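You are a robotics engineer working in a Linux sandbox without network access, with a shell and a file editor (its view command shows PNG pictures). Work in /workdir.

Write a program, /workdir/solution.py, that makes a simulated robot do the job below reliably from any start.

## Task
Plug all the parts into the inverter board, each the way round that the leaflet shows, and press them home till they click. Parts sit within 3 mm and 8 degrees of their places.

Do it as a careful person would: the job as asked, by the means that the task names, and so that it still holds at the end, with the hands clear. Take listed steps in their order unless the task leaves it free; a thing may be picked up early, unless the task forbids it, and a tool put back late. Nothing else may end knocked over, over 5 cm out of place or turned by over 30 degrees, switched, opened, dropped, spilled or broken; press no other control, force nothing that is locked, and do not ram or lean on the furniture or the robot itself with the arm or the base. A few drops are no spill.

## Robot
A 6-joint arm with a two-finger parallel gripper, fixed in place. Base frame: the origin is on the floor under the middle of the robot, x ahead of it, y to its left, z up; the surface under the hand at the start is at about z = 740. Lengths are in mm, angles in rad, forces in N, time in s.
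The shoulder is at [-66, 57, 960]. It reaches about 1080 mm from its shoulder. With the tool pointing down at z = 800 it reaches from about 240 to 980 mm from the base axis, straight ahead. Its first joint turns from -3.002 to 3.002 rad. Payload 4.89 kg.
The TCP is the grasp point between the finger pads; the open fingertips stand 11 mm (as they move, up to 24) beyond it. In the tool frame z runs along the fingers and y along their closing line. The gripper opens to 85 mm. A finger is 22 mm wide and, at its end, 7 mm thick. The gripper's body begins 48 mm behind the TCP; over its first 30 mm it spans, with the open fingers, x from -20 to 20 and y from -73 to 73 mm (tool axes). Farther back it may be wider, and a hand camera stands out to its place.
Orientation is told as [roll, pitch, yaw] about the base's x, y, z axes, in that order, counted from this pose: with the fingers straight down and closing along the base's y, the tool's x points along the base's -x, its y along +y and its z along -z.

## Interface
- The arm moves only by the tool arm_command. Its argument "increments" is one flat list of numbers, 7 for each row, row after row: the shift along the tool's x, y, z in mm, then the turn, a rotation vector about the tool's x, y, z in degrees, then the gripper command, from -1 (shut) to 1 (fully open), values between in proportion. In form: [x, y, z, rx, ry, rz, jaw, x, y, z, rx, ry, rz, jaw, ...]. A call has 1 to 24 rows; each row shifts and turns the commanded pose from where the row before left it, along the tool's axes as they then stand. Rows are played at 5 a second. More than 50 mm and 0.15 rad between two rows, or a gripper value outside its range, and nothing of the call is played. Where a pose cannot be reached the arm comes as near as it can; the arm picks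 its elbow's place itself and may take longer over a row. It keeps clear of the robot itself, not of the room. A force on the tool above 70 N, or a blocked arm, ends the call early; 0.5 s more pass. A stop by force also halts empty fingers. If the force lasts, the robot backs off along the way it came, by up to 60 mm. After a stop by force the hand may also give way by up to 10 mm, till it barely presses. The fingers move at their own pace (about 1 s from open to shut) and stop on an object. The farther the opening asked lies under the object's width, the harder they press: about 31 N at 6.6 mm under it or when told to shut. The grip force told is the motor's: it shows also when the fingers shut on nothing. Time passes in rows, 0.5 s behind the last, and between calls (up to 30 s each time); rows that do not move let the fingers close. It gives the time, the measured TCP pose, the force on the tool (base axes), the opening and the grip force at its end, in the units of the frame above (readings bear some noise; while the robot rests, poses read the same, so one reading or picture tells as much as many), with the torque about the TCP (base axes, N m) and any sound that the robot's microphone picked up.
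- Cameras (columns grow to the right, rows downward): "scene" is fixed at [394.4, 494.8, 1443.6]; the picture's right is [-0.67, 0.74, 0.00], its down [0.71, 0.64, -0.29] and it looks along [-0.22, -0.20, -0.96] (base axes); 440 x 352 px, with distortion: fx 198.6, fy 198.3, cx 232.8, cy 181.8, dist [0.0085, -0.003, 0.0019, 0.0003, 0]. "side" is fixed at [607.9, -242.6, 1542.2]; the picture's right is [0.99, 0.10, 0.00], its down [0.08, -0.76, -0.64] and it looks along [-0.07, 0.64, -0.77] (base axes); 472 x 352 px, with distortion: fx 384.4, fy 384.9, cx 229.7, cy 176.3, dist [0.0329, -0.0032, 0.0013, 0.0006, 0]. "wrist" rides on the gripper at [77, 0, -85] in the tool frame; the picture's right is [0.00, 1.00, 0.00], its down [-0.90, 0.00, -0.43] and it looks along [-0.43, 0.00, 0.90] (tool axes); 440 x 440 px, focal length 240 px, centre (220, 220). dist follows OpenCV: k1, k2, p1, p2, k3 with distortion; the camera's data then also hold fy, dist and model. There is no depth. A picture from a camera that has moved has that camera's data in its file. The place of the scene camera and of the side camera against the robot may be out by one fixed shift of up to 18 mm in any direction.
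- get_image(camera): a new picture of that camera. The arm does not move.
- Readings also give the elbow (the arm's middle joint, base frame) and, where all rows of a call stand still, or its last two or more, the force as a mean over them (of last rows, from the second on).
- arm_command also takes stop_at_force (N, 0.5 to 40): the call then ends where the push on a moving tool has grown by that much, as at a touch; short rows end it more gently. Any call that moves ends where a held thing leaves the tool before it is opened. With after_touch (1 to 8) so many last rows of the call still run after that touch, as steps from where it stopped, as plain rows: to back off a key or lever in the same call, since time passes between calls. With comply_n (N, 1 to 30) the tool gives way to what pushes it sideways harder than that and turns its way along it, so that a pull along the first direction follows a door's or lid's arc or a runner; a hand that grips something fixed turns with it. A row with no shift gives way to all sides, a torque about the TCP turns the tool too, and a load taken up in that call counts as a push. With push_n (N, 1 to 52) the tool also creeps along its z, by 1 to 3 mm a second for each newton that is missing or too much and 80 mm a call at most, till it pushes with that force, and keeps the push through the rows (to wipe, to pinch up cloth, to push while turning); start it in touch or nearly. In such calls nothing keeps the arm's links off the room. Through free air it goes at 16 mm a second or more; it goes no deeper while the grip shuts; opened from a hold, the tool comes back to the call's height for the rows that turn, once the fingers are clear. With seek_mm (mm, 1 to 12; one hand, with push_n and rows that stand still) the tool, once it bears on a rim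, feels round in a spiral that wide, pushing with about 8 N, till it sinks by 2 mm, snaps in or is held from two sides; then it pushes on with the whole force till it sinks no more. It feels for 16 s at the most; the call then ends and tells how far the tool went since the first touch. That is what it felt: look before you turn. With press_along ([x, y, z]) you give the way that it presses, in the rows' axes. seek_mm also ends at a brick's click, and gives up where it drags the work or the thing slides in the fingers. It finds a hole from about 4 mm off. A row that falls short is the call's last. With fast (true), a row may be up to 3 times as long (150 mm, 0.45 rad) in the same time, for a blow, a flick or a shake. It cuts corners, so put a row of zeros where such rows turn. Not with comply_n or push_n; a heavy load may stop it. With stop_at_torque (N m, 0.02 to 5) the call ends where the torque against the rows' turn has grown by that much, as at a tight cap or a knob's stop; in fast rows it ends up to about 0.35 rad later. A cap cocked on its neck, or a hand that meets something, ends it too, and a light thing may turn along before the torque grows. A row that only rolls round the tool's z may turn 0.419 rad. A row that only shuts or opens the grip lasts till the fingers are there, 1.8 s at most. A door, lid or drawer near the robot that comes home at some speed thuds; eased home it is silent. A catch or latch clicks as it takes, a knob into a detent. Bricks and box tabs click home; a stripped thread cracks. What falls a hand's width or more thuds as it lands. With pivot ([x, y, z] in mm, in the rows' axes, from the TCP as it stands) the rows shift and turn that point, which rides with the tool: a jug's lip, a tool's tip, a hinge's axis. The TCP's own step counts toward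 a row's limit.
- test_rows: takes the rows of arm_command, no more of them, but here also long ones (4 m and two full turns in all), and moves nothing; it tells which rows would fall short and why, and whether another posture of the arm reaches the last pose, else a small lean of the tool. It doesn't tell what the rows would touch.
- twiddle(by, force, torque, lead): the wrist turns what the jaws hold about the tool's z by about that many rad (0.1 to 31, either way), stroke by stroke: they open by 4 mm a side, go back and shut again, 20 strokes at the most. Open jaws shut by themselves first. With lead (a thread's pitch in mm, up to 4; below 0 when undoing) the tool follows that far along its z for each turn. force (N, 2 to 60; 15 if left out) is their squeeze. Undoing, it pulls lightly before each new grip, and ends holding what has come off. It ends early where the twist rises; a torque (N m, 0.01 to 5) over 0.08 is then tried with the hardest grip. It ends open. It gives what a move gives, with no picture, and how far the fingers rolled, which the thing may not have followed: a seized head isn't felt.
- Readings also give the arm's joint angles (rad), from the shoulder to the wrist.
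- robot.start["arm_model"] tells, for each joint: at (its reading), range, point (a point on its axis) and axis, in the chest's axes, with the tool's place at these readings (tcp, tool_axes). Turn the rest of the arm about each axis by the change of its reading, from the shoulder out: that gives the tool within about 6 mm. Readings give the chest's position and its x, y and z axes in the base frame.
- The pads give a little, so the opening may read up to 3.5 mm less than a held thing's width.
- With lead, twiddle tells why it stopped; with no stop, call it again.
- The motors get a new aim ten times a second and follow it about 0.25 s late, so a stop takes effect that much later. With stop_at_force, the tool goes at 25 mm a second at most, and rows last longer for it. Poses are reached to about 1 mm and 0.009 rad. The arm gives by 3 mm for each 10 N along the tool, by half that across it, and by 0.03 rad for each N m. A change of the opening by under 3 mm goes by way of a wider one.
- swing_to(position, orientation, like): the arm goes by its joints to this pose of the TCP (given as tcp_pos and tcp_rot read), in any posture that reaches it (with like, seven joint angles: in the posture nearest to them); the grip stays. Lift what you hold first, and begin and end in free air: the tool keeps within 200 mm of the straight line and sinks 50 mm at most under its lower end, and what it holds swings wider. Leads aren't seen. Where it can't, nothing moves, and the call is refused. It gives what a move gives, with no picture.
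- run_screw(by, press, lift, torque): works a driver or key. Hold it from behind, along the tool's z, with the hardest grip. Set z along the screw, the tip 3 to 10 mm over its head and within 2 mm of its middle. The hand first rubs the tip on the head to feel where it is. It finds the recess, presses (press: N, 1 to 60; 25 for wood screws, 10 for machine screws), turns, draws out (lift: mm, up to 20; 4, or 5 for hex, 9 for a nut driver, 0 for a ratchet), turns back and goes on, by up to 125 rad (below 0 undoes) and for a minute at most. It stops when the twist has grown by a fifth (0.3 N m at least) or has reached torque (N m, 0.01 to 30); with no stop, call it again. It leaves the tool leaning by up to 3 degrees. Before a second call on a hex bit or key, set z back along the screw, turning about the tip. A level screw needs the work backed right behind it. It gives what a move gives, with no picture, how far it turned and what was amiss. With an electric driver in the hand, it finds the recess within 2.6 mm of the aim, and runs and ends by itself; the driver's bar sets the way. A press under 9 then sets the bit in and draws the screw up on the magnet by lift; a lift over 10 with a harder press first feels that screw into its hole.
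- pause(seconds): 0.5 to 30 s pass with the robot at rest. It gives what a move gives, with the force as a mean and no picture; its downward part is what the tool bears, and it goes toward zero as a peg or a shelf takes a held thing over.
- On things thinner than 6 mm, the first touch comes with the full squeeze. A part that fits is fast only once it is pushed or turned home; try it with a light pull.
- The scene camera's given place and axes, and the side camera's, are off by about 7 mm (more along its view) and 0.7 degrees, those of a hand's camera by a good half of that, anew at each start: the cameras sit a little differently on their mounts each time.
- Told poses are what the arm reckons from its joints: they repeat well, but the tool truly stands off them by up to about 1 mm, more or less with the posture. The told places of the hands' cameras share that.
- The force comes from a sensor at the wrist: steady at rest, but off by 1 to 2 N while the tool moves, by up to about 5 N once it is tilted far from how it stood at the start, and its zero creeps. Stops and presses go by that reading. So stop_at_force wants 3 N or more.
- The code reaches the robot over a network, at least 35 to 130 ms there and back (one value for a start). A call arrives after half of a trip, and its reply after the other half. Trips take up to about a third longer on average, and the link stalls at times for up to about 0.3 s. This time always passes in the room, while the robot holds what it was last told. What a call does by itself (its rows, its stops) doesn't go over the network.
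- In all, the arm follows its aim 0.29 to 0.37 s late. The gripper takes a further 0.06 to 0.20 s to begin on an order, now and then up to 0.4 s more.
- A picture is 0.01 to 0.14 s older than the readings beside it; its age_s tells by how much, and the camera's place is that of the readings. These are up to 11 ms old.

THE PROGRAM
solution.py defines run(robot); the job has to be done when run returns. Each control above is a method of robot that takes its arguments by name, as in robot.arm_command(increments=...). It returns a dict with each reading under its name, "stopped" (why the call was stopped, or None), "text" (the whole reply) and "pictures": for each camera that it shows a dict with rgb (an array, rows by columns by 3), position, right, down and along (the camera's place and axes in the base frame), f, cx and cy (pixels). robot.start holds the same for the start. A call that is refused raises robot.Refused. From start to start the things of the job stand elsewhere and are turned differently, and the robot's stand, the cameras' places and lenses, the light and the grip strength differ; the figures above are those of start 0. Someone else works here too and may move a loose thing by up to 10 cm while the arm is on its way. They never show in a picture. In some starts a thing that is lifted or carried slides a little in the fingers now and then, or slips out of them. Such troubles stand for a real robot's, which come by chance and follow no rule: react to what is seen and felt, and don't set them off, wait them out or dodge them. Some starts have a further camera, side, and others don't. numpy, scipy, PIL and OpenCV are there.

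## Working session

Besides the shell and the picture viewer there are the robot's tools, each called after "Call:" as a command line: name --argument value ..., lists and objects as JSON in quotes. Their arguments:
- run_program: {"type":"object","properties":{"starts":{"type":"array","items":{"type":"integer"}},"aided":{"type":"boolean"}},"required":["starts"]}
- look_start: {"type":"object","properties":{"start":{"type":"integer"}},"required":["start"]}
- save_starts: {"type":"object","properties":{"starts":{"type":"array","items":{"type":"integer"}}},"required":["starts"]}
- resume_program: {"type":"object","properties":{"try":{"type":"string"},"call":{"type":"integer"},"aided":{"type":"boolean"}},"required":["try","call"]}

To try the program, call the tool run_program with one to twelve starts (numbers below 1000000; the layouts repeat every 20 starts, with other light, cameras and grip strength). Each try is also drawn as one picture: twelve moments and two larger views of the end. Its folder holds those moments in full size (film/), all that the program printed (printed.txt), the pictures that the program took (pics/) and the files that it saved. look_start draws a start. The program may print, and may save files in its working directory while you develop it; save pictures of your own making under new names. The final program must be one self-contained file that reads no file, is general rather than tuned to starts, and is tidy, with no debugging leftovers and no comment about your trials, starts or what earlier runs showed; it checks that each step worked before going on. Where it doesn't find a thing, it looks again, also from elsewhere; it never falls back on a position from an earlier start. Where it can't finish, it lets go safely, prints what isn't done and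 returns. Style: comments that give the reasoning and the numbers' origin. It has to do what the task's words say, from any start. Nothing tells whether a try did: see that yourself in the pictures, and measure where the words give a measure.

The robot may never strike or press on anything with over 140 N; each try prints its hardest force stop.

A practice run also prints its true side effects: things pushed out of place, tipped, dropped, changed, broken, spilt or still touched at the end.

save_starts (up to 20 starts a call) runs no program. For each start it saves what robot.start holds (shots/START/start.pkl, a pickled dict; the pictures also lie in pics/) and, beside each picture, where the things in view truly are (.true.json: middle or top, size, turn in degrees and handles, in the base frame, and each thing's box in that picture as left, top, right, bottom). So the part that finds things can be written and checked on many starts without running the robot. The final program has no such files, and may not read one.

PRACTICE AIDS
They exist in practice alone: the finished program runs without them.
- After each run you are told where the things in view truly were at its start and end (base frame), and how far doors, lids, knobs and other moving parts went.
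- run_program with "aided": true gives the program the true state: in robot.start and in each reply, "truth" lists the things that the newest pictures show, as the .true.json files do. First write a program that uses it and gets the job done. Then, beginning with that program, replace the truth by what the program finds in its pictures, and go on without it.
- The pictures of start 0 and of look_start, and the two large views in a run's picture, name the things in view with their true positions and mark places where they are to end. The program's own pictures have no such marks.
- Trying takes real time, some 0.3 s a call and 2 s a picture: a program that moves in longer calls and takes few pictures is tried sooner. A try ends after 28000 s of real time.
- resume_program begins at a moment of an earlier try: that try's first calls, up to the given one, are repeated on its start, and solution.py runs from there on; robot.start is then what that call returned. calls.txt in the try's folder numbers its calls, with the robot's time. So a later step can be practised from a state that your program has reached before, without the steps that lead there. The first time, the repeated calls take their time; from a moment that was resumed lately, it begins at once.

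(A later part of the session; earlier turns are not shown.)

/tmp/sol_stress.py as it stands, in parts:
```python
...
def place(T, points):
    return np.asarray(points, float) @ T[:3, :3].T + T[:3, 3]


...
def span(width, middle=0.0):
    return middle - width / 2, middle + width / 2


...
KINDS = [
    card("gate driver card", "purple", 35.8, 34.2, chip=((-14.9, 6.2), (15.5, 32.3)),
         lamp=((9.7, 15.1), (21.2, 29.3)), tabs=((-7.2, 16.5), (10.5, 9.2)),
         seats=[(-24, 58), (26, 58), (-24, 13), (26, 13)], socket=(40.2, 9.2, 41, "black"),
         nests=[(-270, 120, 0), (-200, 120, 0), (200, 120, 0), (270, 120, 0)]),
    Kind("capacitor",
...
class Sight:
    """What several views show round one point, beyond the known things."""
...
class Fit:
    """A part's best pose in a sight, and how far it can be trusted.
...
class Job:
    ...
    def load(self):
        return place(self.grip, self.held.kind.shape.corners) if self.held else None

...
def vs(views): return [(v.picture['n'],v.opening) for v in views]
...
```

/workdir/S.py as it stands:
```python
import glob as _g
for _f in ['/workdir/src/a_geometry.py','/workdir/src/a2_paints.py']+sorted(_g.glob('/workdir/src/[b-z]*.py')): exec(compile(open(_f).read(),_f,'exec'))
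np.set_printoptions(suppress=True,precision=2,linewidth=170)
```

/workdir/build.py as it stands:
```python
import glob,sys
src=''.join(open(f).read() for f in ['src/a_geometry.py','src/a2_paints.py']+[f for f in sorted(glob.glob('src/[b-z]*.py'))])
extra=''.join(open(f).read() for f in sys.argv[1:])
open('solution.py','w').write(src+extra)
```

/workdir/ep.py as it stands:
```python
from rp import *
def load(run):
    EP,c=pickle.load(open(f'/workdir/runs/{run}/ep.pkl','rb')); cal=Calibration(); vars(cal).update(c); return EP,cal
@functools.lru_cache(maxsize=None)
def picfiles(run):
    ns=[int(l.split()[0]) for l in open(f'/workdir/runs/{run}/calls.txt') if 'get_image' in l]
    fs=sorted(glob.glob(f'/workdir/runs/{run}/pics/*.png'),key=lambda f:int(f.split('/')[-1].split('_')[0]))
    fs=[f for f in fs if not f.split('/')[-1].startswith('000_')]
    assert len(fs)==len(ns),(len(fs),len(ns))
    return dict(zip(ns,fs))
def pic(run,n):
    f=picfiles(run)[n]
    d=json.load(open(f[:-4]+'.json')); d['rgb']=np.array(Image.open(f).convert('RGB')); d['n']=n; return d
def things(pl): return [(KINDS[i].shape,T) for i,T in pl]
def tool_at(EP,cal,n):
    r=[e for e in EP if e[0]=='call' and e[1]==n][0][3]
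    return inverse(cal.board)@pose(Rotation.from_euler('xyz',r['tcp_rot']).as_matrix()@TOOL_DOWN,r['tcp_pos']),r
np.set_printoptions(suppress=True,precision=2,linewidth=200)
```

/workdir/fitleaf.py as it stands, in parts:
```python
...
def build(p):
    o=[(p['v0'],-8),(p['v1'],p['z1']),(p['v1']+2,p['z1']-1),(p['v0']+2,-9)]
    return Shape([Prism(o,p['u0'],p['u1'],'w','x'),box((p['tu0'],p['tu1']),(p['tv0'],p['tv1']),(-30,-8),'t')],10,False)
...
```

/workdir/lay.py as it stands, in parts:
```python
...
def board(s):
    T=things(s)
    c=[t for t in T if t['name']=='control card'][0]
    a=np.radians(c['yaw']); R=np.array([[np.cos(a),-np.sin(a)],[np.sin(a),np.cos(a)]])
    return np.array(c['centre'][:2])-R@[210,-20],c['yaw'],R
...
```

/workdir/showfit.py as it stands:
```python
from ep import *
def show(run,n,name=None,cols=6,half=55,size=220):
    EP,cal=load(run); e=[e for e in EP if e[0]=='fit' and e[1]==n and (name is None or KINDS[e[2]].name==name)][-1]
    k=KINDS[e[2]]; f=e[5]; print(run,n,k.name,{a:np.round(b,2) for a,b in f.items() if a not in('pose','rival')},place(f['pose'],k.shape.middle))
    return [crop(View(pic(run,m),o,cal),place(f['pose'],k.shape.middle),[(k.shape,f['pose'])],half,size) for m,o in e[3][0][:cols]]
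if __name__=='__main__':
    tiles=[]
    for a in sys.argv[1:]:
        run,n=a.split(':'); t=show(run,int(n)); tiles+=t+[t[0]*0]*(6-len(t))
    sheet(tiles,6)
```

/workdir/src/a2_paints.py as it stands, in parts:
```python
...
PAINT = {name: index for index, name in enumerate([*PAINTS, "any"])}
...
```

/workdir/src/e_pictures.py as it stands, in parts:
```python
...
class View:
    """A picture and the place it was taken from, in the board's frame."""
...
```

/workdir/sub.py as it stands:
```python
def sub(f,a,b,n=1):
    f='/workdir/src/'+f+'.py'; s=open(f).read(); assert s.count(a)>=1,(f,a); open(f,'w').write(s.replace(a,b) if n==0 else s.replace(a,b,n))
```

```bash
cd /workdir && cat > t_refit.py <<'EOF'
import pickle,sys,numpy as np
R=sum([pickle.load(open(f,'rb')) for f in sys.argv[1:]],[])
print(len(R))
for hint in (False,True):
  for lab,ei,fi in (('old',5,7),('new',6,8)):
    r=[x for x in R if x[4]==hint]
    tr=[x for x in r if x[ei]<4]; fa=[x for x in r if x[ei]>=12]; mid=[x for x in r if 4<=x[ei]<12]
    print('hint',hint,lab,'true',len(tr),'weak',sum(x[fi]['strength']<1 for x in tr),'| mid',len(mid),'strong',sum(x[fi]['strength']>1 for x in mid),'| false',len(fa),'strong',sum(x[fi]['strength']>1 for x in fa))
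for x in R:
    n=x[8]
    if (x[6]<4 and n['strength']<1.1) or (x[6]>=4 and n['strength']>0.95):
        print(x[:5],'err %.1f -> %.1f'%x[5:7],'str %.2f -> %.2f'%(x[7]['strength'],n['strength']),'fit %.2f gain %.2f edges %.2f lead %.0f seen %.0f dbt %.2f'%tuple(n[k] for k in('fitting','gain','edges_met','lead','seen','doubt')),n['pose'][:3,3].round())
EOF
python3 t_refit.py /tmp/a.pkl /tmp/b.pkl
```

```text
626
hint False old true 33 weak 0 | mid 14 strong 14 | false 173 strong 91
hint False new true 35 weak 0 | mid 13 strong 13 | false 172 strong 38
hint True old true 160 weak 4 | mid 38 strong 35 | false 208 strong 183
hint True new true 164 weak 4 | mid 33 strong 32 | false 209 strong 78
('013_start10', 27, 'relay', 1, False) err 5.4 -> 8.9 str 2.26 -> 1.68 fit 0.83 gain 0.31 edges 0.55 lead 1 seen 279 dbt 1.97 [ 425. -132.   -3.]
('013_start11', 300, 'relay', 3, True) err 5.6 -> 8.1 str 1.88 -> 1.67 fit 0.80 gain 0.44 edges 0.44 lead 168 seen 3006 dbt 0.55 [-53. 139.   1.]
('013_start12', 373, 'relay', 1, True) err 12.6 -> 6.8 str 2.35 -> 2.14 fit 0.97 gain 0.43 edges 0.74 lead 0 seen 1810 dbt 1.41 [ -63. -142.   11.]
('013_start13', 27, 'relay', 4, False) err 4.9 -> 7.2 str 2.05 -> 1.92 fit 0.89 gain 0.55 edges 0.48 lead 2 seen 1788 dbt 0.56 [-99. 218.   2.]
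('013_start13', 332, 'relay', 3, True) err 4.0 -> 6.0 str 1.95 -> 1.91 fit 0.96 gain 0.66 edges 0.30 lead 17 seen 4887 dbt 0.31 [-96. 217.   4.]
('013_start13', 377, 'relay', 2, True) err 25.2 -> 20.2 str 1.89 -> 1.76 fit 0.90 gain 0.45 edges 0.41 lead 0 seen 3068 dbt 0.73 [-106.  230.    3.]
('013_start13', 380, 'relay', 3, True) err 18.5 -> 16.8 str 1.66 -> 1.67 fit 0.89 gain 0.43 edges 0.34 lead 37 seen 6117 dbt 0.36 [-82. 220.   3.]
('013_start13', 383, 'relay', 4, True) err 8.3 -> 9.8 str 1.65 -> 1.59 fit 0.86 gain 0.45 edges 0.28 lead 5 seen 9519 dbt 0.24 [-95. 224.  22.]
('013_start13', 386, 'relay', 5, True) err 11.0 -> 10.2 str 1.62 -> 1.57 fit 0.82 gain 0.42 edges 0.32 lead 22 seen 9371 dbt 0.22 [-96. 216.   1.]
('013_start15', 27, 'relay', 4, False) err 262.5 -> 264.1 str 1.59 -> 1.54 fit 0.90 gain 0.35 edges 0.29 lead 1 seen 1182 dbt 1.28 [141. -36.  15.]
('013_start15', 27, 'relay', 4, False) err 292.4 -> 327.0 str 1.02 -> 1.49 fit 0.94 gain 0.53 edges 0.42 lead 0 seen 995 dbt 1.24 [-55.  86.  -2.]
('013_start15', 324, 'relay', 1, True) err 5.4 -> 7.5 str 1.96 -> 2.07 fit 0.93 gain 0.56 edges 0.57 lead 203 seen 1484 dbt 1.18 [250. 201.   3.]
('013_start2', 27, 'relay', 4, False) err 1.9 -> 16.6 str 2.06 -> 1.57 fit 0.85 gain 0.39 edges 0.34 lead 76 seen 1976 dbt 0.53 [ 82. 219.  -2.]
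('013_start2', 27, 'relay', 4, False) err 227.6 -> 219.8 str 0.67 -> 1.43 fit 0.69 gain 0.39 edges 0.35 lead 5 seen 887 dbt 1.04 [-137.  238.   13.]
('013_start2', 303, 'relay', 3, True) err 21.7 -> 12.1 str 1.64 -> 1.57 fit 0.86 gain 0.44 edges 0.27 lead 0 seen 7158 dbt 0.31 [ 85. 215.  18.]
('013_start2', 305, 'relay', 4, True) err 6.0 -> 8.8 str 1.62 -> 1.59 fit 0.85 gain 0.46 edges 0.27 lead 0 seen 9633 dbt 0.26 [ 78. 209.  17.]
('013_start3', 446, 'relay', 1, True) err 1.6 -> 9.6 str 1.81 -> 1.92 fit 0.92 gain 0.57 edges 0.43 lead 87 seen 1818 dbt 1.24 [167. 182.   1.]
('013_start4', 26, 'relay', 4, False) err 78.7 -> 80.3 str 1.19 -> 1.35 fit 0.58 gain 0.28 edges 0.49 lead 7 seen 1249 dbt 0.98 [ 29. 232.  13.]
('013_start4', 192, 'relay', 3, True) err 3.1 -> 10.1 str 1.73 -> 1.61 fit 0.87 gain 0.47 edges 0.28 lead 44 seen 7399 dbt 0.31 [ 79. 165.   7.]
('013_start4', 361, 'relay', 2, True) err 21.8 -> 21.6 str 1.71 -> 1.78 fit 0.92 gain 0.39 edges 0.47 lead 0 seen 3133 dbt 1.02 [ 70. 188.  -3.]
('013_start5', 290, 'relay', 1, True) err 3.6 -> 6.5 str 1.99 -> 2.17 fit 0.92 gain 0.57 edges 0.68 lead 0 seen 1830 dbt 1.37 [128. 202.  19.]
('014_start11', 379, 'relay', 4, False) err 47.0 -> 49.1 str 1.54 -> 1.51 fit 0.94 gain 0.31 edges 0.26 lead 0 seen 893 dbt 0.92 [-46.  93.   0.]
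('014_start11', 379, 'relay', 4, False) err 46.3 -> 47.7 str 1.63 -> 1.76 fit 0.99 gain 0.39 edges 0.38 lead 0 seen 1181 dbt 0.84 [-38.  99.  10.]
('014_start11', 379, 'relay', 3, False) err 153.9 -> 162.5 str 1.65 -> 1.41 fit 0.63 gain 0.30 edges 0.48 lead 1 seen 898 dbt 1.12 [ 72. 230.  22.]
('014_start11', 381, 'relay', 1, True) err 3.9 -> 4.4 str 1.84 -> 1.90 fit 0.94 gain 0.44 edges 0.51 lead 213 seen 1513 dbt 1.35 [-51. 138.   5.]
('014_start14', 26, 'relay', 4, False) err 6.9 -> 11.6 str 1.81 -> 1.80 fit 0.91 gain 0.54 edges 0.35 lead 90 seen 3005 dbt 0.97 [155. -69.  15.]
('014_start14', 26, 'relay', 4, False) err 14.7 -> 10.0 str 1.72 -> 1.81 fit 0.88 gain 0.50 edges 0.43 lead 33 seen 1948 dbt 0.37 [156. -75.   0.]
('014_start16', 299, 'relay', 1, True) err 9.0 -> 5.3 str 2.06 -> 2.20 fit 0.92 gain 0.59 edges 0.69 lead 210 seen 1679 dbt 1.02 [-74. 166.   4.]
('014_start18', 26, 'relay', 3, False) err 1.1 -> 8.3 str 2.14 -> 1.81 fit 0.87 gain 0.48 edges 0.45 lead 0 seen 1787 dbt 0.51 [287. 213.  19.]
('014_start18', 26, 'relay', 4, False) err 400.6 -> 411.0 str 1.26 -> 1.36 fit 0.67 gain 0.35 edges 0.35 lead 0 seen 1259 dbt 0.77 [-118.  232.   15.]
('014_start18', 86, 'relay', 3, True) err 5.6 -> 5.8 str 1.94 -> 2.00 fit 0.94 gain 0.64 edges 0.41 lead 156 seen 3802 dbt 0.32 [286. 202.   3.]
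('014_start19', 323, 'relay', 1, True) err 1.4 -> 4.3 str 2.63 -> 2.35 fit 0.96 gain 0.48 edges 0.91 lead 299 seen 1809 dbt 1.10 [444. 176.  -3.]
('014_start3', 327, 'relay', 1, True) err 4.1 -> 7.0 str 2.26 -> 2.33 fit 0.95 gain 0.60 edges 0.78 lead 184 seen 1331 dbt 1.12 [168. 178.   3.]
('014_start6', 27, 'relay', 4, False) err 225.6 -> 229.1 str 1.44 -> 1.33 fit 0.89 gain 0.15 edges 0.29 lead 3 seen 1217 dbt 0.78 [215. -12.  -9.]
('015_start0', 27, 'relay', 4, False) err 12.6 -> 14.5 str 1.87 -> 1.84 fit 0.92 gain 0.52 edges 0.39 lead 0 seen 2900 dbt 0.65 [217. -60.  18.]
('015_start0', 297, 'relay', 4, True) err 7.9 -> 6.6 str 0.00 -> 1.67 fit 0.85 gain 0.50 edges 0.33 lead 0 seen 10372 dbt 0.25 [203. -68.  19.]
('015_start0', 719, 'relay', 2, True) err 1.1 -> 1.1 str 0.00 -> 0.00 fit 0.92 gain 0.05 edges 0.70 lead 1321 seen 4024 dbt 0.21 [100. -36.  42.]
('015_start0', 721, 'relay', 3, True) err 1.0 -> 1.0 str 0.00 -> 0.00 fit 0.89 gain 0.07 edges 0.72 lead 1824 seen 5977 dbt 0.15 [100. -36.  42.]
('015_start0', 731, 'relay', 1, True) err 448.0 -> 460.2 str 0.00 -> 1.30 fit 0.64 gain 0.38 edges 0.29 lead 94 seen 806 dbt 1.94 [199. 415.  13.]
('015_start0', 747, 'relay', 2, False) err 190.2 -> 177.9 str 1.98 -> 1.62 fit 0.94 gain 0.42 edges 0.27 lead 0 seen 636 dbt 1.84 [   4. -190.   59.]
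('015_start0', 747, 'relay', 2, False) err 132.8 -> 88.1 str 0.00 -> 1.28 fit 0.75 gain 0.23 edges 0.30 lead 2 seen 682 dbt 1.83 [17. -6. 39.]
('015_start0', 768, 'relay', 1, False) err 292.1 -> 292.3 str 1.99 -> 1.87 fit 0.72 gain 0.48 edges 0.67 lead 0 seen 447 dbt 2.00 [ 20. 246.  24.]
('015_start0', 768, 'relay', 1, False) err 293.3 -> 291.1 str 1.78 -> 1.76 fit 0.67 gain 0.44 edges 0.65 lead 0 seen 522 dbt 1.99 [ 25. 243.  39.]
('015_start0', 771, 'relay', 1, True) err 293.7 -> 295.1 str 1.43 -> 1.30 fit 0.41 gain 0.16 edges 0.73 lead 2 seen 800 dbt 2.00 [ 26. 251.  32.]
('015_start0', 774, 'relay', 2, True) err 293.6 -> 294.8 str 1.55 -> 1.59 fit 0.62 gain 0.37 edges 0.59 lead 6 seen 2102 dbt 0.82 [ 22. 249.  17.]
('015_start0', 776, 'relay', 3, True) err 296.2 -> 295.7 str 1.30 -> 1.28 fit 0.56 gain 0.32 edges 0.40 lead 76 seen 2475 dbt 0.55 [ 40. 247.  -5.]
('015_start0', 778, 'relay', 4, True) err 300.2 -> 298.8 str 1.36 -> 1.16 fit 0.54 gain 0.25 edges 0.37 lead 27 seen 4088 dbt 0.53 [ 40. 258.  17.]
('015_start0', 781, 'relay', 5, True) err 301.7 -> 297.3 str 1.19 -> 1.11 fit 0.50 gain 0.24 edges 0.37 lead 51 seen 4127 dbt 0.57 [ 32. 247.  -6.]
('015_start0', 783, 'relay', 6, True) err 299.7 -> 298.2 str 1.23 -> 1.16 fit 0.50 gain 0.23 edges 0.43 lead 5 seen 5876 dbt 0.38 [ 36. 256.  18.]
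('015_start0', 785, 'relay', 7, True) err 294.1 -> 294.1 str 1.37 -> 1.18 fit 0.53 gain 0.28 edges 0.38 lead 9 seen 6176 dbt 0.38 [ 50. 247.  -6.]
('015_start0', 787, 'relay', 8, True) err 294.7 -> 296.9 str 1.33 -> 1.11 fit 0.48 gain 0.22 edges 0.41 lead 8 seen 7969 dbt 0.33 [ 50. 258.  16.]
('015_start0', 789, 'relay', 9, True) err 293.1 -> 293.4 str 1.38 -> 1.23 fit 0.56 gain 0.28 edges 0.39 lead 311 seen 8283 dbt 0.31 [ 53. 247.  -6.]
('015_start0', 801, 'relay', 1, True) err 299.9 -> 297.7 str 1.33 -> 1.41 fit 0.63 gain 0.28 edges 0.50 lead 49 seen 1160 dbt 1.88 [ 53. 254.  12.]
('015_start0', 803, 'relay', 2, True) err 296.3 -> 296.2 str 1.33 -> 1.32 fit 0.60 gain 0.32 edges 0.40 lead 4 seen 2053 dbt 0.79 [ 41. 253.   7.]
('015_start0', 805, 'relay', 3, True) err 300.2 -> 297.3 str 1.34 -> 1.14 fit 0.56 gain 0.28 edges 0.30 lead 3 seen 2281 dbt 0.82 [ 40. 254.  10.]
('015_start0', 807, 'relay', 4, True) err 302.5 -> 291.7 str 1.30 -> 1.15 fit 0.50 gain 0.22 edges 0.43 lead 9 seen 4310 dbt 0.58 [ 49. 241.  11.]
('015_start0', 809, 'relay', 5, True) err 298.0 -> 299.2 str 1.48 -> 1.11 fit 0.49 gain 0.23 edges 0.39 lead 181 seen 5015 dbt 0.41 [ 24. 247.  -6.]
('015_start0', 812, 'relay', 6, True) err 297.8 -> 295.8 str 1.40 -> 1.10 fit 0.48 gain 0.23 edges 0.40 lead 92 seen 6043 dbt 0.35 [ 40. 247.  -5.]
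('015_start0', 814, 'relay', 7, True) err 297.4 -> 294.7 str 1.42 -> 1.21 fit 0.52 gain 0.25 edges 0.43 lead 17 seen 8291 dbt 0.28 [ 55. 256.  18.]
('015_start0', 816, 'relay', 8, True) err 295.7 -> 295.0 str 1.42 -> 1.20 fit 0.53 gain 0.28 edges 0.39 lead 145 seen 8245 dbt 0.28 [ 43. 247.  -5.]
('015_start0', 818, 'relay', 9, True) err 293.0 -> 288.3 str 1.46 -> 1.22 fit 0.58 gain 0.26 edges 0.38 lead 0 seen 10949 dbt 0.24 [ 64. 239.  11.]
('015_start0', 830, 'relay', 1, True) err 276.9 -> 277.5 str 1.92 -> 1.71 fit 0.66 gain 0.40 edges 0.65 lead 4 seen 1337 dbt 1.92 [ 69. 240.  27.]
('015_start0', 832, 'relay', 2, True) err 289.9 -> 282.7 str 1.29 -> 1.17 fit 0.50 gain 0.25 edges 0.41 lead 25 seen 2130 dbt 0.76 [ 85. 236.  17.]
('015_start0', 834, 'relay', 3, True) err 291.1 -> 293.0 str 1.01 -> 1.01 fit 0.46 gain 0.21 edges 0.34 lead 15 seen 3238 dbt 0.67 [ 83. 254.  10.]
('015_start0', 836, 'relay', 4, True) err 291.4 -> 290.8 str 1.22 -> 1.29 fit 0.56 gain 0.33 edges 0.40 lead 147 seen 4522 dbt 0.41 [121. 247.  -6.]
('015_start0', 839, 'relay', 5, True) err 291.1 -> 292.2 str 1.26 -> 1.20 fit 0.56 gain 0.31 edges 0.33 lead 64 seen 5558 dbt 0.44 [133. 247.  -5.]
('015_start0', 841, 'relay', 6, True) err 290.8 -> 294.1 str 1.36 -> 1.25 fit 0.52 gain 0.25 edges 0.49 lead 41 seen 6911 dbt 0.39 [141. 253.   5.]
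('015_start0', 843, 'relay', 7, True) err 291.8 -> 295.3 str 1.42 -> 1.18 fit 0.52 gain 0.24 edges 0.42 lead 66 seen 8283 dbt 0.37 [134. 258.  17.]
('015_start0', 866, 'relay', 1, True) err 293.8 -> 292.9 str 1.39 -> 1.34 fit 0.50 gain 0.16 edges 0.69 lead 11 seen 1050 dbt 1.95 [113. 256.  23.]
('015_start0', 868, 'relay', 2, True) err 292.1 -> 290.0 str 1.35 -> 1.42 fit 0.59 gain 0.33 edges 0.50 lead 29 seen 2695 dbt 0.87 [103. 252.  12.]
('015_start0', 871, 'relay', 3, True) err 290.4 -> 290.3 str 1.37 -> 1.19 fit 0.51 gain 0.23 edges 0.44 lead 37 seen 3359 dbt 0.52 [111. 251.  10.]
('015_start0', 873, 'relay', 4, True) err 289.9 -> 289.8 str 1.50 -> 1.21 fit 0.50 gain 0.25 edges 0.47 lead 0 seen 4655 dbt 0.46 [ 96. 254.  20.]
('015_start0', 875, 'relay', 5, True) err 291.0 -> 285.8 str 1.44 -> 1.27 fit 0.53 gain 0.24 edges 0.50 lead 0 seen 6122 dbt 0.35 [ 77. 238.  11.]
('015_start0', 877, 'relay', 6, True) err 292.5 -> 286.8 str 1.30 -> 1.10 fit 0.52 gain 0.22 edges 0.36 lead 11 seen 7245 dbt 0.50 [ 66. 238.  12.]
('015_start0', 881, 'relay', 8, True) err 293.0 -> 289.7 str 1.37 -> 1.09 fit 0.50 gain 0.19 edges 0.40 lead 30 seen 9957 dbt 0.33 [ 60. 240.  11.]
('015_start0', 884, 'relay', 9, True) err 293.0 -> 295.7 str 1.43 -> 1.06 fit 0.49 gain 0.23 edges 0.35 lead 66 seen 8847 dbt 0.30 [ 44. 252.   3.]
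('015_start0', 896, 'relay', 1, True) err 277.6 -> 272.7 str 1.03 -> 1.26 fit 0.44 gain 0.15 edges 0.67 lead 2 seen 1049 dbt 1.96 [ 68. 232.  39.]
('015_start0', 899, 'relay', 2, True) err 299.4 -> 291.3 str 0.00 -> 1.23 fit 0.53 gain 0.23 edges 0.47 lead 21 seen 1461 dbt 0.93 [ 73. 247.  -7.]
('015_start0', 902, 'relay', 3, True) err 293.8 -> 295.0 str 1.38 -> 1.00 fit 0.45 gain 0.15 edges 0.41 lead 25 seen 2717 dbt 0.51 [ 49. 253.   5.]
('015_start0', 905, 'relay', 4, True) err 293.6 -> 293.5 str 1.27 -> 1.11 fit 0.46 gain 0.19 edges 0.46 lead 43 seen 3439 dbt 0.45 [ 54. 247.  -7.]
('015_start0', 907, 'relay', 5, True) err 296.5 -> 290.7 str 1.08 -> 1.09 fit 0.45 gain 0.18 edges 0.46 lead 1 seen 4742 dbt 0.34 [ 77. 247.  -6.]
('015_start0', 909, 'relay', 6, True) err 298.3 -> 295.1 str 1.04 -> 1.10 fit 0.51 gain 0.21 edges 0.38 lead 248 seen 4970 dbt 0.43 [ 45. 249.  -2.]
('015_start0', 912, 'relay', 7, True) err 297.6 -> 299.3 str 1.03 -> 1.01 fit 0.48 gain 0.22 edges 0.31 lead 50 seen 4688 dbt 0.48 [ 32. 249.  -4.]
('015_start0', 914, 'relay', 8, True) err 292.6 -> 297.0 str 1.30 -> 1.02 fit 0.45 gain 0.16 edges 0.42 lead 22 seen 6832 dbt 0.33 [ 42. 254.   4.]
('015_start0', 917, 'relay', 9, True) err 296.3 -> 292.5 str 1.16 -> 1.18 fit 0.50 gain 0.23 edges 0.45 lead 48 seen 7865 dbt 0.27 [ 61. 247.  -6.]
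('015_start0', 931, 'relay', 2, True) err 303.8 -> 302.6 str 1.43 -> 1.17 fit 0.52 gain 0.15 edges 0.50 lead 17 seen 1175 dbt 1.51 [ 25. 256.  17.]
('015_start0', 933, 'relay', 3, True) err 307.9 -> 293.1 str 0.96 -> 1.29 fit 0.54 gain 0.26 edges 0.50 lead 11 seen 2210 dbt 0.66 [ 56. 247.  -6.]
('015_start0', 947, 'relay', 4, False) err 155.5 -> 155.6 str 1.83 -> 1.90 fit 0.99 gain 0.41 edges 0.50 lead 0 seen 656 dbt 1.13 [ 1. 75. 19.]
('015_start0', 947, 'relay', 2, False) err 57.2 -> 55.9 str 1.84 -> 1.51 fit 0.98 gain 0.21 edges 0.32 lead 4 seen 362 dbt 1.99 [140. -32.   1.]
('015_start0', 984, 'relay', 1, False) err 284.0 -> 280.7 str 1.92 -> 1.66 fit 0.64 gain 0.38 edges 0.64 lead 8 seen 940 dbt 1.95 [ 96. 242.  28.]
('015_start0', 984, 'relay', 1, False) err 285.9 -> 280.6 str 1.65 -> 1.62 fit 0.60 gain 0.36 edges 0.66 lead 0 seen 999 dbt 1.97 [125. 241.  33.]
('015_start0', 986, 'relay', 1, True) err 287.0 -> 287.6 str 1.36 -> 1.06 fit 0.39 gain 0.19 edges 0.49 lead 3 seen 999 dbt 1.93 [119. 250.  18.]
('015_start0', 989, 'relay', 2, True) err 285.7 -> 284.8 str 1.46 -> 1.04 fit 0.41 gain 0.18 edges 0.44 lead 11 seen 1699 dbt 0.91 [ 92. 249.  44.]
('015_start0', 991, 'relay', 3, True) err 290.9 -> 289.7 str 1.18 -> 0.96 fit 0.46 gain 0.23 edges 0.26 lead 9 seen 2138 dbt 0.72 [103. 247. -12.]
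('015_start0', 993, 'relay', 4, True) err 292.4 -> 289.7 str 1.14 -> 1.13 fit 0.51 gain 0.25 edges 0.37 lead 69 seen 3486 dbt 0.50 [ 89. 247.  -5.]
('015_start0', 995, 'relay', 5, True) err 293.2 -> 295.9 str 1.29 -> 1.11 fit 0.51 gain 0.23 edges 0.37 lead 17 seen 4937 dbt 0.44 [141. 255.  13.]
('015_start0', 997, 'relay', 6, True) err 295.2 -> 297.4 str 1.41 -> 1.16 fit 0.52 gain 0.24 edges 0.40 lead 34 seen 6276 dbt 0.47 [162. 255.  17.]
('015_start0', 1000, 'relay', 7, True) err 298.9 -> 300.7 str 1.35 -> 1.16 fit 0.50 gain 0.22 edges 0.44 lead 9 seen 6967 dbt 0.40 [164. 253.   7.]
('015_start0', 1002, 'relay', 8, True) err 303.6 -> 305.4 str 1.27 -> 1.13 fit 0.50 gain 0.21 edges 0.41 lead 20 seen 9349 dbt 0.31 [193. 255.  19.]
('015_start0', 1016, 'relay', 1, True) err 298.3 -> 301.8 str 1.60 -> 1.47 fit 0.62 gain 0.26 edges 0.59 lead 1 seen 1313 dbt 1.89 [166. 256.  23.]
('015_start0', 1018, 'relay', 2, True) err 303.5 -> 303.3 str 1.16 -> 1.24 fit 0.52 gain 0.24 edges 0.48 lead 3 seen 1990 dbt 0.71 [175. 253.  10.]
('015_start0', 1020, 'relay', 3, True) err 296.3 -> 302.3 str 1.33 -> 1.06 fit 0.48 gain 0.21 edges 0.37 lead 8 seen 2697 dbt 0.52 [193. 251.   9.]
('015_start0', 1022, 'relay', 4, True) err 298.5 -> 295.4 str 1.21 -> 0.97 fit 0.47 gain 0.19 edges 0.31 lead 19 seen 3555 dbt 0.81 [169. 240.   7.]
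('015_start0', 1024, 'relay', 5, True) err 298.5 -> 297.9 str 1.28 -> 1.09 fit 0.47 gain 0.21 edges 0.40 lead 83 seen 4163 dbt 0.44 [168. 247.  -6.]
('015_start0', 1026, 'relay', 6, True) err 299.5 -> 299.6 str 1.30 -> 1.13 fit 0.50 gain 0.20 edges 0.44 lead 4 seen 5480 dbt 0.36 [159. 253.   7.]
('015_start0', 1029, 'relay', 7, True) err 301.5 -> 295.0 str 1.22 -> 1.14 fit 0.51 gain 0.17 edges 0.46 lead 4 seen 7297 dbt 0.32 [166. 241.  11.]
('015_start0', 1034, 'relay', 2, True) err 312.1 -> 310.3 str 1.45 -> 1.40 fit 0.58 gain 0.21 edges 0.62 lead 4 seen 1373 dbt 1.95 [182. 267.  39.]
('015_start0', 1058, 'relay', 1, True) err 300.9 -> 307.2 str 1.44 -> 1.07 fit 0.40 gain 0.18 edges 0.49 lead 4 seen 799 dbt 1.95 [206. 254.  19.]
('015_start0', 1061, 'relay', 2, True) err 299.3 -> 304.0 str 1.08 -> 1.33 fit 0.54 gain 0.25 edges 0.53 lead 0 seen 1940 dbt 0.89 [185. 256.  19.]
('015_start0', 1064, 'relay', 3, True) err 299.8 -> 296.9 str 1.46 -> 1.19 fit 0.61 gain 0.25 edges 0.33 lead 31 seen 2887 dbt 0.55 [161. 250.  10.]
('015_start0', 1066, 'relay', 1, True) err 294.4 -> 293.5 str 2.02 -> 0.96 fit 0.30 gain 0.11 edges 0.55 lead 8 seen 707 dbt 1.97 [166. 246.  26.]
('015_start0', 1068, 'relay', 2, True) err 297.7 -> 292.9 str 1.62 -> 1.04 fit 0.44 gain 0.22 edges 0.38 lead 27 seen 1913 dbt 0.99 [174. 244.  34.]
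('015_start0', 1071, 'relay', 3, True) err 295.7 -> 294.2 str 1.51 -> 1.24 fit 0.56 gain 0.27 edges 0.41 lead 4 seen 3130 dbt 0.55 [172. 239.  12.]
('015_start0', 1073, 'relay', 4, True) err 299.6 -> 295.3 str 1.38 -> 1.13 fit 0.56 gain 0.25 edges 0.31 lead 105 seen 3567 dbt 0.53 [157. 246. -10.]
('015_start0', 1077, 'relay', 6, True) err 298.3 -> 298.6 str 1.31 -> 1.10 fit 0.48 gain 0.24 edges 0.38 lead 1 seen 6209 dbt 0.41 [164. 256.  18.]
('015_start0', 1088, 'relay', 1, True) err 285.4 -> 284.7 str 1.02 -> 1.17 fit 0.41 gain 0.22 edges 0.54 lead 4 seen 892 dbt 1.99 [166. 239.  33.]
('015_start0', 1090, 'relay', 2, True) err 298.1 -> 299.5 str 1.41 -> 1.17 fit 0.40 gain 0.14 edges 0.62 lead 2 seen 1318 dbt 0.87 [189. 252.  30.]
('015_start0', 1093, 'relay', 3, True) err 298.8 -> 298.3 str 0.84 -> 0.96 fit 0.38 gain 0.13 edges 0.44 lead 15 seen 2187 dbt 1.50 [166. 247.   6.]
('015_start0', 1122, 'relay', 3, False) err 209.1 -> 211.9 str 1.70 -> 1.63 fit 0.98 gain 0.27 edges 0.38 lead 0 seen 1311 dbt 0.85 [-70.  96.  12.]
('015_start0', 1122, 'relay', 3, False) err 169.1 -> 172.6 str 1.53 -> 1.79 fit 0.99 gain 0.37 edges 0.43 lead 5 seen 939 dbt 0.96 [-17.  84.  -2.]
('015_start12', 26, 'relay', 4, False) err 1.7 -> 4.5 str 2.43 -> 2.14 fit 0.88 gain 0.47 edges 0.79 lead 2 seen 2183 dbt 0.58 [ -57. -161.    6.]
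('015_start12', 26, 'relay', 4, False) err 9.1 -> 6.2 str 2.12 -> 1.90 fit 0.89 gain 0.43 edges 0.58 lead 0 seen 2370 dbt 0.81 [ -54. -155.   13.]
('015_start12', 26, 'relay', 4, False) err 254.0 -> 256.3 str 0.00 -> 1.36 fit 0.96 gain 0.47 edges 0.40 lead 0 seen 589 dbt 1.07 [51. 73. 19.]
('015_start12', 1024, 'relay', 2, False) err 391.8 -> 400.5 str 2.32 -> 2.22 fit 0.98 gain 0.75 edges 0.50 lead 0 seen 707 dbt 1.70 [161. 214.  43.]
('015_start12', 1024, 'relay', 1, False) err 414.1 -> 398.4 str 2.26 -> 1.98 fit 0.98 gain 0.54 edges 0.46 lead 0 seen 496 dbt 2.00 [217. 179.  42.]
('015_start12', 1026, 'relay', 1, True) err 2.5 -> 14.4 str 2.15 -> 1.87 fit 0.83 gain 0.53 edges 0.52 lead 251 seen 1390 dbt 1.43 [  40. -173.  -15.]
('015_start12', 1048, 'relay', 3, False) err 1.9 -> 5.1 str 2.40 -> 1.71 fit 0.86 gain 0.31 edges 0.53 lead 255 seen 2759 dbt 0.56 [  34. -166.   -5.]
('015_start12', 1050, 'relay', 1, True) err 1.3 -> 20.5 str 2.59 -> 1.70 fit 0.81 gain 0.55 edges 0.34 lead 99 seen 1111 dbt 1.84 [  41. -168.  -21.]
('015_start12', 1341, 'relay', 3, True) err 1.8 -> 1.8 str 0.00 -> 0.00 fit 0.92 gain 0.08 edges 0.82 lead 2077 seen 7275 dbt 0.14 [100. -38.  42.]
('015_start12', 1343, 'relay', 4, True) err 1.7 -> 1.7 str 0.00 -> 0.00 fit 0.91 gain 0.07 edges 0.77 lead 2471 seen 8881 dbt 0.12 [100. -38.  42.]
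('015_start12', 1375, 'relay', 1, False) err 67.7 -> 61.3 str 1.63 -> 1.60 fit 1.00 gain 0.14 edges 0.46 lead 1 seen 607 dbt 1.99 [155. -15.  16.]
('015_start12', 1377, 'relay', 1, True) err 67.4 -> 60.2 str 1.45 -> 1.46 fit 0.95 gain 0.11 edges 0.39 lead 0 seen 1758 dbt 1.65 [133.  -3.  27.]
('015_start12', 1383, 'relay', 3, True) err 67.5 -> 72.6 str 1.47 -> 1.45 fit 0.98 gain 0.19 edges 0.27 lead 24 seen 2240 dbt 0.96 [121.  12.   6.]
('015_start12', 1487, 'relay', 3, True) err 48.1 -> 49.2 str 0.72 -> 0.95 fit 0.54 gain 0.23 edges 0.35 lead 104 seen 895 dbt 1.03 [103.   8.  19.]
('015_start14', 26, 'relay', 4, False) err 6.2 -> 7.1 str 1.83 -> 1.79 fit 0.90 gain 0.55 edges 0.34 lead 110 seen 2928 dbt 0.77 [157. -72.  12.]
('015_start14', 26, 'relay', 4, False) err 23.7 -> 30.7 str 1.44 -> 1.28 fit 0.72 gain 0.25 edges 0.31 lead 47 seen 3350 dbt 0.51 [150. -59.  30.]
('015_start14', 620, 'relay', 3, True) err 7.5 -> 11.5 str 1.90 -> 1.73 fit 0.89 gain 0.58 edges 0.26 lead 42 seen 5366 dbt 0.32 [166. -75.  -1.]
('015_start14', 642, 'relay', 1, True) err 5.5 -> 4.7 str 2.16 -> 2.13 fit 0.96 gain 0.61 edges 0.56 lead 169 seen 1755 dbt 1.25 [159. -75.  11.]
('015_start14', 644, 'relay', 2, True) err 7.2 -> 6.6 str 1.70 -> 1.71 fit 0.90 gain 0.48 edges 0.33 lead 243 seen 3869 dbt 0.37 [162. -82.   3.]
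('015_start17', 28, 'relay', 4, False) err 374.5 -> 381.3 str 1.21 -> 1.47 fit 0.99 gain 0.34 edges 0.60 lead 0 seen 563 dbt 0.98 [101.  85.  -2.]
('015_start17', 28, 'relay', 4, False) err 576.3 -> 572.2 str 1.61 -> 1.71 fit 0.99 gain 0.26 edges 0.46 lead 0 seen 962 dbt 0.86 [-101.   95.   10.]
('015_start17', 904, 'relay', 1, True) err 2.1 -> 7.2 str 2.63 -> 2.13 fit 0.97 gain 0.48 edges 0.69 lead 177 seen 1671 dbt 1.14 [450. -79.  -6.]
('015_start17', 930, 'relay', 1, True) err 2.1 -> 5.1 str 2.63 -> 2.15 fit 0.95 gain 0.46 edges 0.74 lead 215 seen 1748 dbt 0.91 [448. -83.  -3.]
('015_start17', 961, 'relay', 2, False) err 3.2 -> 10.4 str 1.61 -> 1.54 fit 0.82 gain 0.36 edges 0.36 lead 0 seen 1727 dbt 0.72 [ 93. -25.  73.]
('015_start17', 963, 'relay', 1, True) err 4.8 -> 4.1 str 1.81 -> 1.93 fit 0.94 gain 0.25 edges 0.73 lead 194 seen 1769 dbt 1.07 [101. -34.  46.]
('015_start2', 27, 'relay', 4, False) err 32.2 -> 22.5 str 1.67 -> 1.44 fit 0.80 gain 0.31 edges 0.33 lead 5 seen 2024 dbt 0.48 [ 92. 222.  -4.]
('015_start2', 468, 'relay', 1, True) err 5.8 -> 26.6 str 2.16 -> 1.58 fit 0.82 gain 0.43 edges 0.33 lead 21 seen 3787 dbt 0.96 [ 66. 232.  34.]
('015_start2', 470, 'relay', 2, True) err 24.2 -> 28.4 str 1.60 -> 1.54 fit 0.85 gain 0.43 edges 0.26 lead 0 seen 6528 dbt 0.46 [ 88. 242.  13.]
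('015_start2', 502, 'relay', 4, False) err 7.6 -> 7.3 str 1.81 -> 1.84 fit 0.82 gain 0.28 edges 0.74 lead 6 seen 2003 dbt 0.36 [ 56. -25.  42.]
('015_start2', 502, 'relay', 2, False) err 259.9 -> 265.6 str 0.80 -> 1.40 fit 0.57 gain 0.32 edges 0.51 lead 7 seen 699 dbt 1.78 [ 76. 244.  17.]
('015_start2', 502, 'relay', 4, False) err 260.7 -> 262.2 str 1.69 -> 1.46 fit 0.67 gain 0.34 edges 0.46 lead 0 seen 1356 dbt 0.78 [ 60. 237.  12.]
('015_start2', 502, 'relay', 3, False) err 262.2 -> 261.1 str 1.66 -> 1.34 fit 0.65 gain 0.32 edges 0.37 lead 0 seen 1254 dbt 0.74 [ 33. 235.  12.]
('015_start2', 504, 'relay', 1, True) err 5.6 -> 5.4 str 2.15 -> 2.10 fit 0.92 gain 0.45 edges 0.74 lead 0 seen 1952 dbt 1.24 [ 56. -25.  45.]
('015_start2', 508, 'relay', 3, True) err 5.5 -> 5.4 str 2.10 -> 2.10 fit 0.88 gain 0.55 edges 0.67 lead 1 seen 6626 dbt 0.21 [ 55. -25.  45.]
('015_start4', 26, 'relay', 4, False) err 77.9 -> 77.8 str 1.09 -> 1.28 fit 0.57 gain 0.25 edges 0.46 lead 2 seen 1286 dbt 0.79 [ 34. 232.  12.]
('015_start4', 455, 'relay', 3, True) err 4.5 -> 4.3 str 1.82 -> 1.85 fit 0.92 gain 0.55 edges 0.38 lead 229 seen 5800 dbt 0.26 [ 73. 174.   4.]
('015_start4', 713, 'relay', 3, False) err 10.6 -> 12.0 str 1.88 -> 1.91 fit 0.95 gain 0.45 edges 0.51 lead 1 seen 3061 dbt 1.46 [ 37. -35.  52.]
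('015_start4', 713, 'relay', 3, False) err 9.8 -> 11.0 str 1.93 -> 1.73 fit 0.92 gain 0.43 edges 0.39 lead 4 seen 2972 dbt 1.53 [ 37. -39.  53.]
('015_start4', 713, 'relay', 3, False) err 124.7 -> 121.6 str 1.41 -> 1.41 fit 0.92 gain 0.17 edges 0.32 lead 4 seen 532 dbt 1.65 [132.  15.  14.]
('015_start4', 753, 'relay', 2, True) err 5.5 -> 6.0 str 1.88 -> 1.99 fit 0.95 gain 0.51 edges 0.53 lead 84 seen 4248 dbt 0.30 [-105.  164.   23.]
('015_start4', 755, 'relay', 3, True) err 5.9 -> 6.3 str 1.86 -> 1.88 fit 0.96 gain 0.45 edges 0.47 lead 0 seen 6255 dbt 0.29 [-105.  165.   22.]
('015_start4', 757, 'relay', 4, True) err 0.3 -> 10.2 str 2.30 -> 1.79 fit 0.95 gain 0.48 edges 0.36 lead 49 seen 8505 dbt 0.24 [-93. 169.  11.]
('015_start7', 27, 'relay', 4, False) err 6.5 -> 6.9 str 2.61 -> 2.40 fit 0.94 gain 0.58 edges 0.88 lead 103 seen 2753 dbt 0.57 [ 112. -158.    6.]
('015_start7', 27, 'relay', 4, False) err 231.2 -> 232.1 str 1.22 -> 1.55 fit 0.96 gain 0.37 edges 0.35 lead 7 seen 841 dbt 0.82 [127.  83.  18.]
('015_start7', 1752, 'relay', 2, True) err 4.8 -> 5.0 str 1.79 -> 1.89 fit 0.89 gain 0.51 edges 0.48 lead 44 seen 3509 dbt 0.39 [102. -62.  46.]
('015_start7', 1754, 'relay', 3, True) err 3.8 -> 4.2 str 1.88 -> 1.88 fit 0.90 gain 0.57 edges 0.41 lead 24 seen 5852 dbt 0.26 [102. -64.  46.]
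('015_start7', 1756, 'relay', 4, True) err 3.6 -> 5.3 str 1.89 -> 1.77 fit 0.86 gain 0.54 edges 0.37 lead 15 seen 7523 dbt 0.21 [ 76. -65.  46.]
('015_start9', 26, 'relay', 4, False) err 395.8 -> 393.4 str 0.79 -> 1.36 fit 0.63 gain 0.40 edges 0.33 lead 19 seen 1131 dbt 1.60 [ 83. 239.   3.]
('015_start9', 525, 'relay', 1, True) err 1.5 -> 6.2 str 1.82 -> 1.61 fit 0.85 gain 0.45 edges 0.32 lead 38 seen 2682 dbt 1.16 [376. -19.  14.]
('015_start9', 553, 'relay', 2, False) err 447.1 -> 449.2 str 1.85 -> 1.92 fit 0.92 gain 0.73 edges 0.26 lead 0 seen 1185 dbt 1.91 [-169.   65.   20.]
```

```bash
cd /workdir && export OMP_NUM_THREADS=1 && python3 showfit.py 013_start13:386 013_start2:305 015_start0:297 015_start14:620 013_start4:192 | cut -c1-200
```

```text
013_start13 386 relay {'doubt': np.float64(0.21), 'edges_met': np.float64(0.34), 'lead': np.float64(15.86), 'seen': np.float64(8944.52), 'fitting': np.float64(0.85), 'gain': np.float64(0.43), 'strengt
013_start2 305 relay {'doubt': np.float64(0.27), 'edges_met': np.float64(0.32), 'lead': np.float64(0.0), 'seen': np.float64(9119.1), 'fitting': np.float64(0.85), 'gain': np.float64(0.46), 'strength': 
015_start0 297 relay {'doubt': np.float64(0.25), 'edges_met': np.float64(0.22), 'lead': np.float64(0.0), 'seen': np.float64(11068.93), 'fitting': np.float64(0.82), 'gain': np.float64(0.47), 'strength'
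015_start14 620 relay {'doubt': np.float64(0.41), 'edges_met': np.float64(0.35), 'lead': np.float64(0.0), 'seen': np.float64(5815.52), 'fitting': np.float64(0.93), 'gain': np.float64(0.62), 'strength'
013_start4 192 relay {'doubt': np.float64(0.25), 'edges_met': np.float64(0.33), 'lead': np.float64(576.44), 'seen': np.float64(7600.45), 'fitting': np.float64(0.92), 'gain': np.float64(0.48), 'strengt
```

View /workdir/v/a.png

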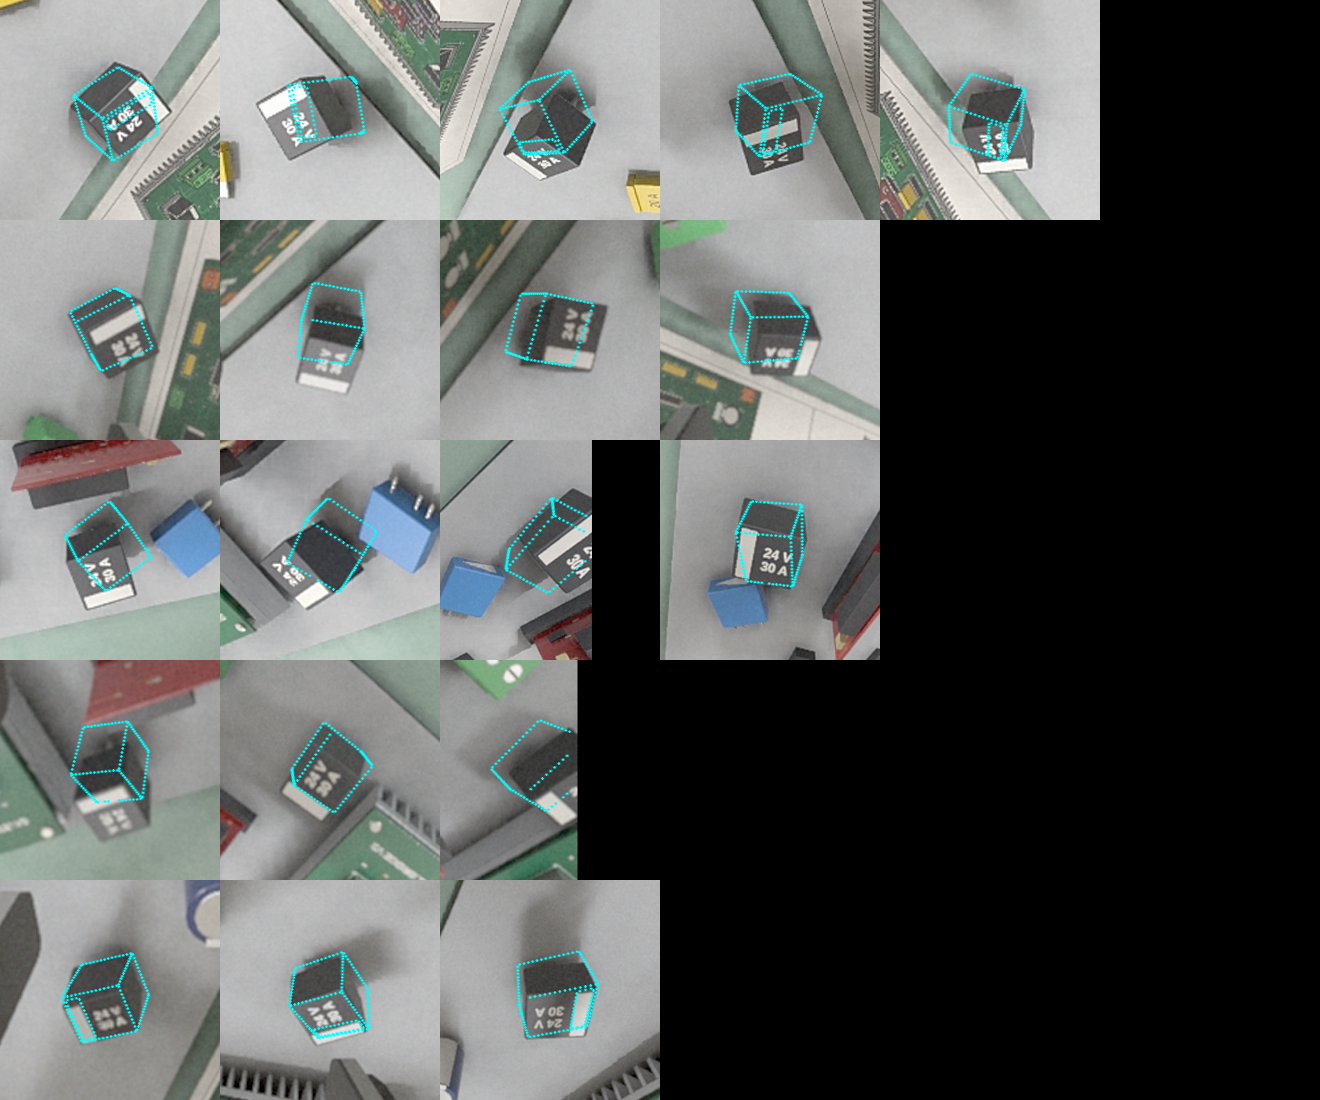

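```bash
cd /workdir && cat > test_refit.py <<'EOF'
from ep import *
import S,time
S.log=lambda *a:None
NM={'round capacitor':'capacitor','black relay':'relay','yellow fuse':'fuse'}
out=sys.argv[1]; names=sys.argv[2].split(','); share=float(sys.argv[3]); half=int(sys.argv[4]); R=[]
pick=np.random.default_rng(5)
for run in [r for r in sorted(os.listdir('runs')) if r[:3] in os.environ.get('RUNS','013,014,015').split(',')][half::2]:
    EP,cal=load(run); truths={}; cache={}; nfalse=0
    for e in EP:
        if e[0]=='pic': truths[e[1]]=e[2]
        if e[0]!='fit' or not (KINDS[e[2]].name in names or names==['all']): continue
        kind=KINDS[e[2]]; vs,known,point=e[3]
        if not vs or pick.random()>share: continue
        ts=[t for m,o in vs[-1:] for t in truths[m] or [] if NM.get(t['name'],t['name'])==kind.name]
        def err(T):
            m=place(cal.board@T,kind.shape.middle)+(0,0,748-cal.board[2,3])
            return min([np.linalg.norm(t['centre']-m) for t in ts],default=999)
        real=err(e[5]['pose'])<35
        if not real:
            nfalse+=1
            if nfalse>10: continue
        for m,o in vs:
            if m not in cache: cache[m]=View(pic(run,m),o,cal)
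        t0=time.time()
        f=Fit(kind,Sight([cache[m] for m,o in vs],things(known),point,np.random.default_rng(0)),e[4])
        new=dict(vars(f),time=time.time()-t0); R.append((run,e[1],kind.name,len(vs),bool(e[4]),err(e[5]['pose']),err(f.pose),e[5],new,real))
        for m in list(cache):
            if m<e[1]-60: del cache[m]
pickle.dump(R,open(out,'wb'))
EOF
sed -i '1s/.*/from ep import *\nimport os/' test_refit.py
cat > t_refit.py <<'EOF'
import pickle,sys,numpy as np
R=sum([pickle.load(open(f,'rb')) for f in ('/tmp/a.pkl','/tmp/b.pkl')],[])
print(len(R),'time %.2f'%np.mean([x[8]['time'] for x in R]))
for title,sel in (('survey',lambda x:not x[4]),('close 1',lambda x:x[4] and x[3]==1),('close 2+',lambda x:x[4] and x[3]>1)):
  for lab,ei,fi in (('old',5,7),('new',6,8)):
    r=[x for x in R if x[9] and sel(x)]; f=[x for x in R if not x[9] and sel(x)]
    print('%-8s'%title,lab,'n',len(r),'err>3: %d >6: %d >12: %d'%tuple(sum(x[ei]>k for x in r) for k in (3,6,12)),'edges<.45:',sum(x[fi]['edges_met']<.45 for x in r),'mean %.2f'%np.mean([x[fi]['edges_met'] for x in r]),'weak',sum(x[fi]['strength']<1 for x in r),'lead<80',sum(x[fi]['lead']<80 for x in r),'| false',len(f),'strong',sum(x[fi]['strength']>1 and x[ei]>12 for x in f))
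if len(sys.argv)>1:
  for x in [x for x in R if x[4] and x[3]>1 and x[9] and (x[6]>3.5 or x[8]['edges_met']<.45 or x[8]['strength']<1)][:int(sys.argv[1])]:
    n=x[8]; print(*x[:4],'err %.1f>%.1f'%x[5:7],'str %.2f'%n['strength'],'fit %.2f gain %.2f edges %.2f lead %.0f'%tuple(n[k] for k in('fitting','gain','edges_met','lead')))
EOF
cat > refit.sh <<'EOF'
export OMP_NUM_THREADS=1
python3 build.py
python3 test_refit.py /tmp/a.pkl $1 $2 0 & python3 test_refit.py /tmp/b.pkl $1 $2 1; wait
python3 t_refit.py $3
EOF
cat > e5.py <<'EOF'
from sub import sub
sub('a2_paints','''    "metal":''','''    "print": (0, 180, (0, 0.1), (0, 500)),
    "metal":''')
sub('d_things','''span(19)), 25.7, "any", crisp=False)''','''span(19)), 25.7, "print", crisp=False)''')
sub('d_things','''(PAINT[self.paint], PAINT["any"])''','''(PAINT[self.paint], PAINT["print"], PAINT["any"])''')
EOF
bash refit.sh relay 1; python3 e5.py; bash refit.sh relay 1
```

```text
396 time 0.36
survey   old n 53 err>3: 23 >6: 17 >12: 6 edges<.45: 12 mean 0.67 weak 0 lead<80 24 | false 112 strong 65
survey   new n 53 err>3: 19 >6: 16 >12: 5 edges<.45: 10 mean 0.65 weak 0 lead<80 21 | false 112 strong 19
close 1  old n 46 err>3: 21 >6: 10 >12: 1 edges<.45: 5 mean 0.70 weak 1 lead<80 19 | false 12 strong 10
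close 1  new n 46 err>3: 24 >6: 11 >12: 4 edges<.45: 5 mean 0.71 weak 1 lead<80 15 | false 12 strong 1
close 2+ old n 165 err>3: 44 >6: 24 >12: 12 edges<.45: 36 mean 0.67 weak 8 lead<80 45 | false 8 strong 6
close 2+ new n 165 err>3: 33 >6: 21 >12: 10 edges<.45: 31 mean 0.69 weak 10 lead<80 41 | false 8 strong 0
396 time 0.36
survey   old n 53 err>3: 23 >6: 17 >12: 6 edges<.45: 12 mean 0.67 weak 0 lead<80 24 | false 112 strong 65
survey   new n 53 err>3: 21 >6: 19 >12: 5 edges<.45: 11 mean 0.69 weak 0 lead<80 21 | false 112 strong 21
close 1  old n 46 err>3: 21 >6: 10 >12: 1 edges<.45: 5 mean 0.70 weak 1 lead<80 19 | false 12 strong 10
close 1  new n 46 err>3: 13 >6: 6 >12: 3 edges<.45: 3 mean 0.77 weak 0 lead<80 6 | false 12 strong 1
close 2+ old n 165 err>3: 44 >6: 24 >12: 12 edges<.45: 36 mean 0.67 weak 8 lead<80 45 | false 8 strong 6
close 2+ new n 165 err>3: 17 >6: 6 >12: 2 edges<.45: 9 mean 0.76 weak 3 lead<80 17 | false 8 strong 0
```

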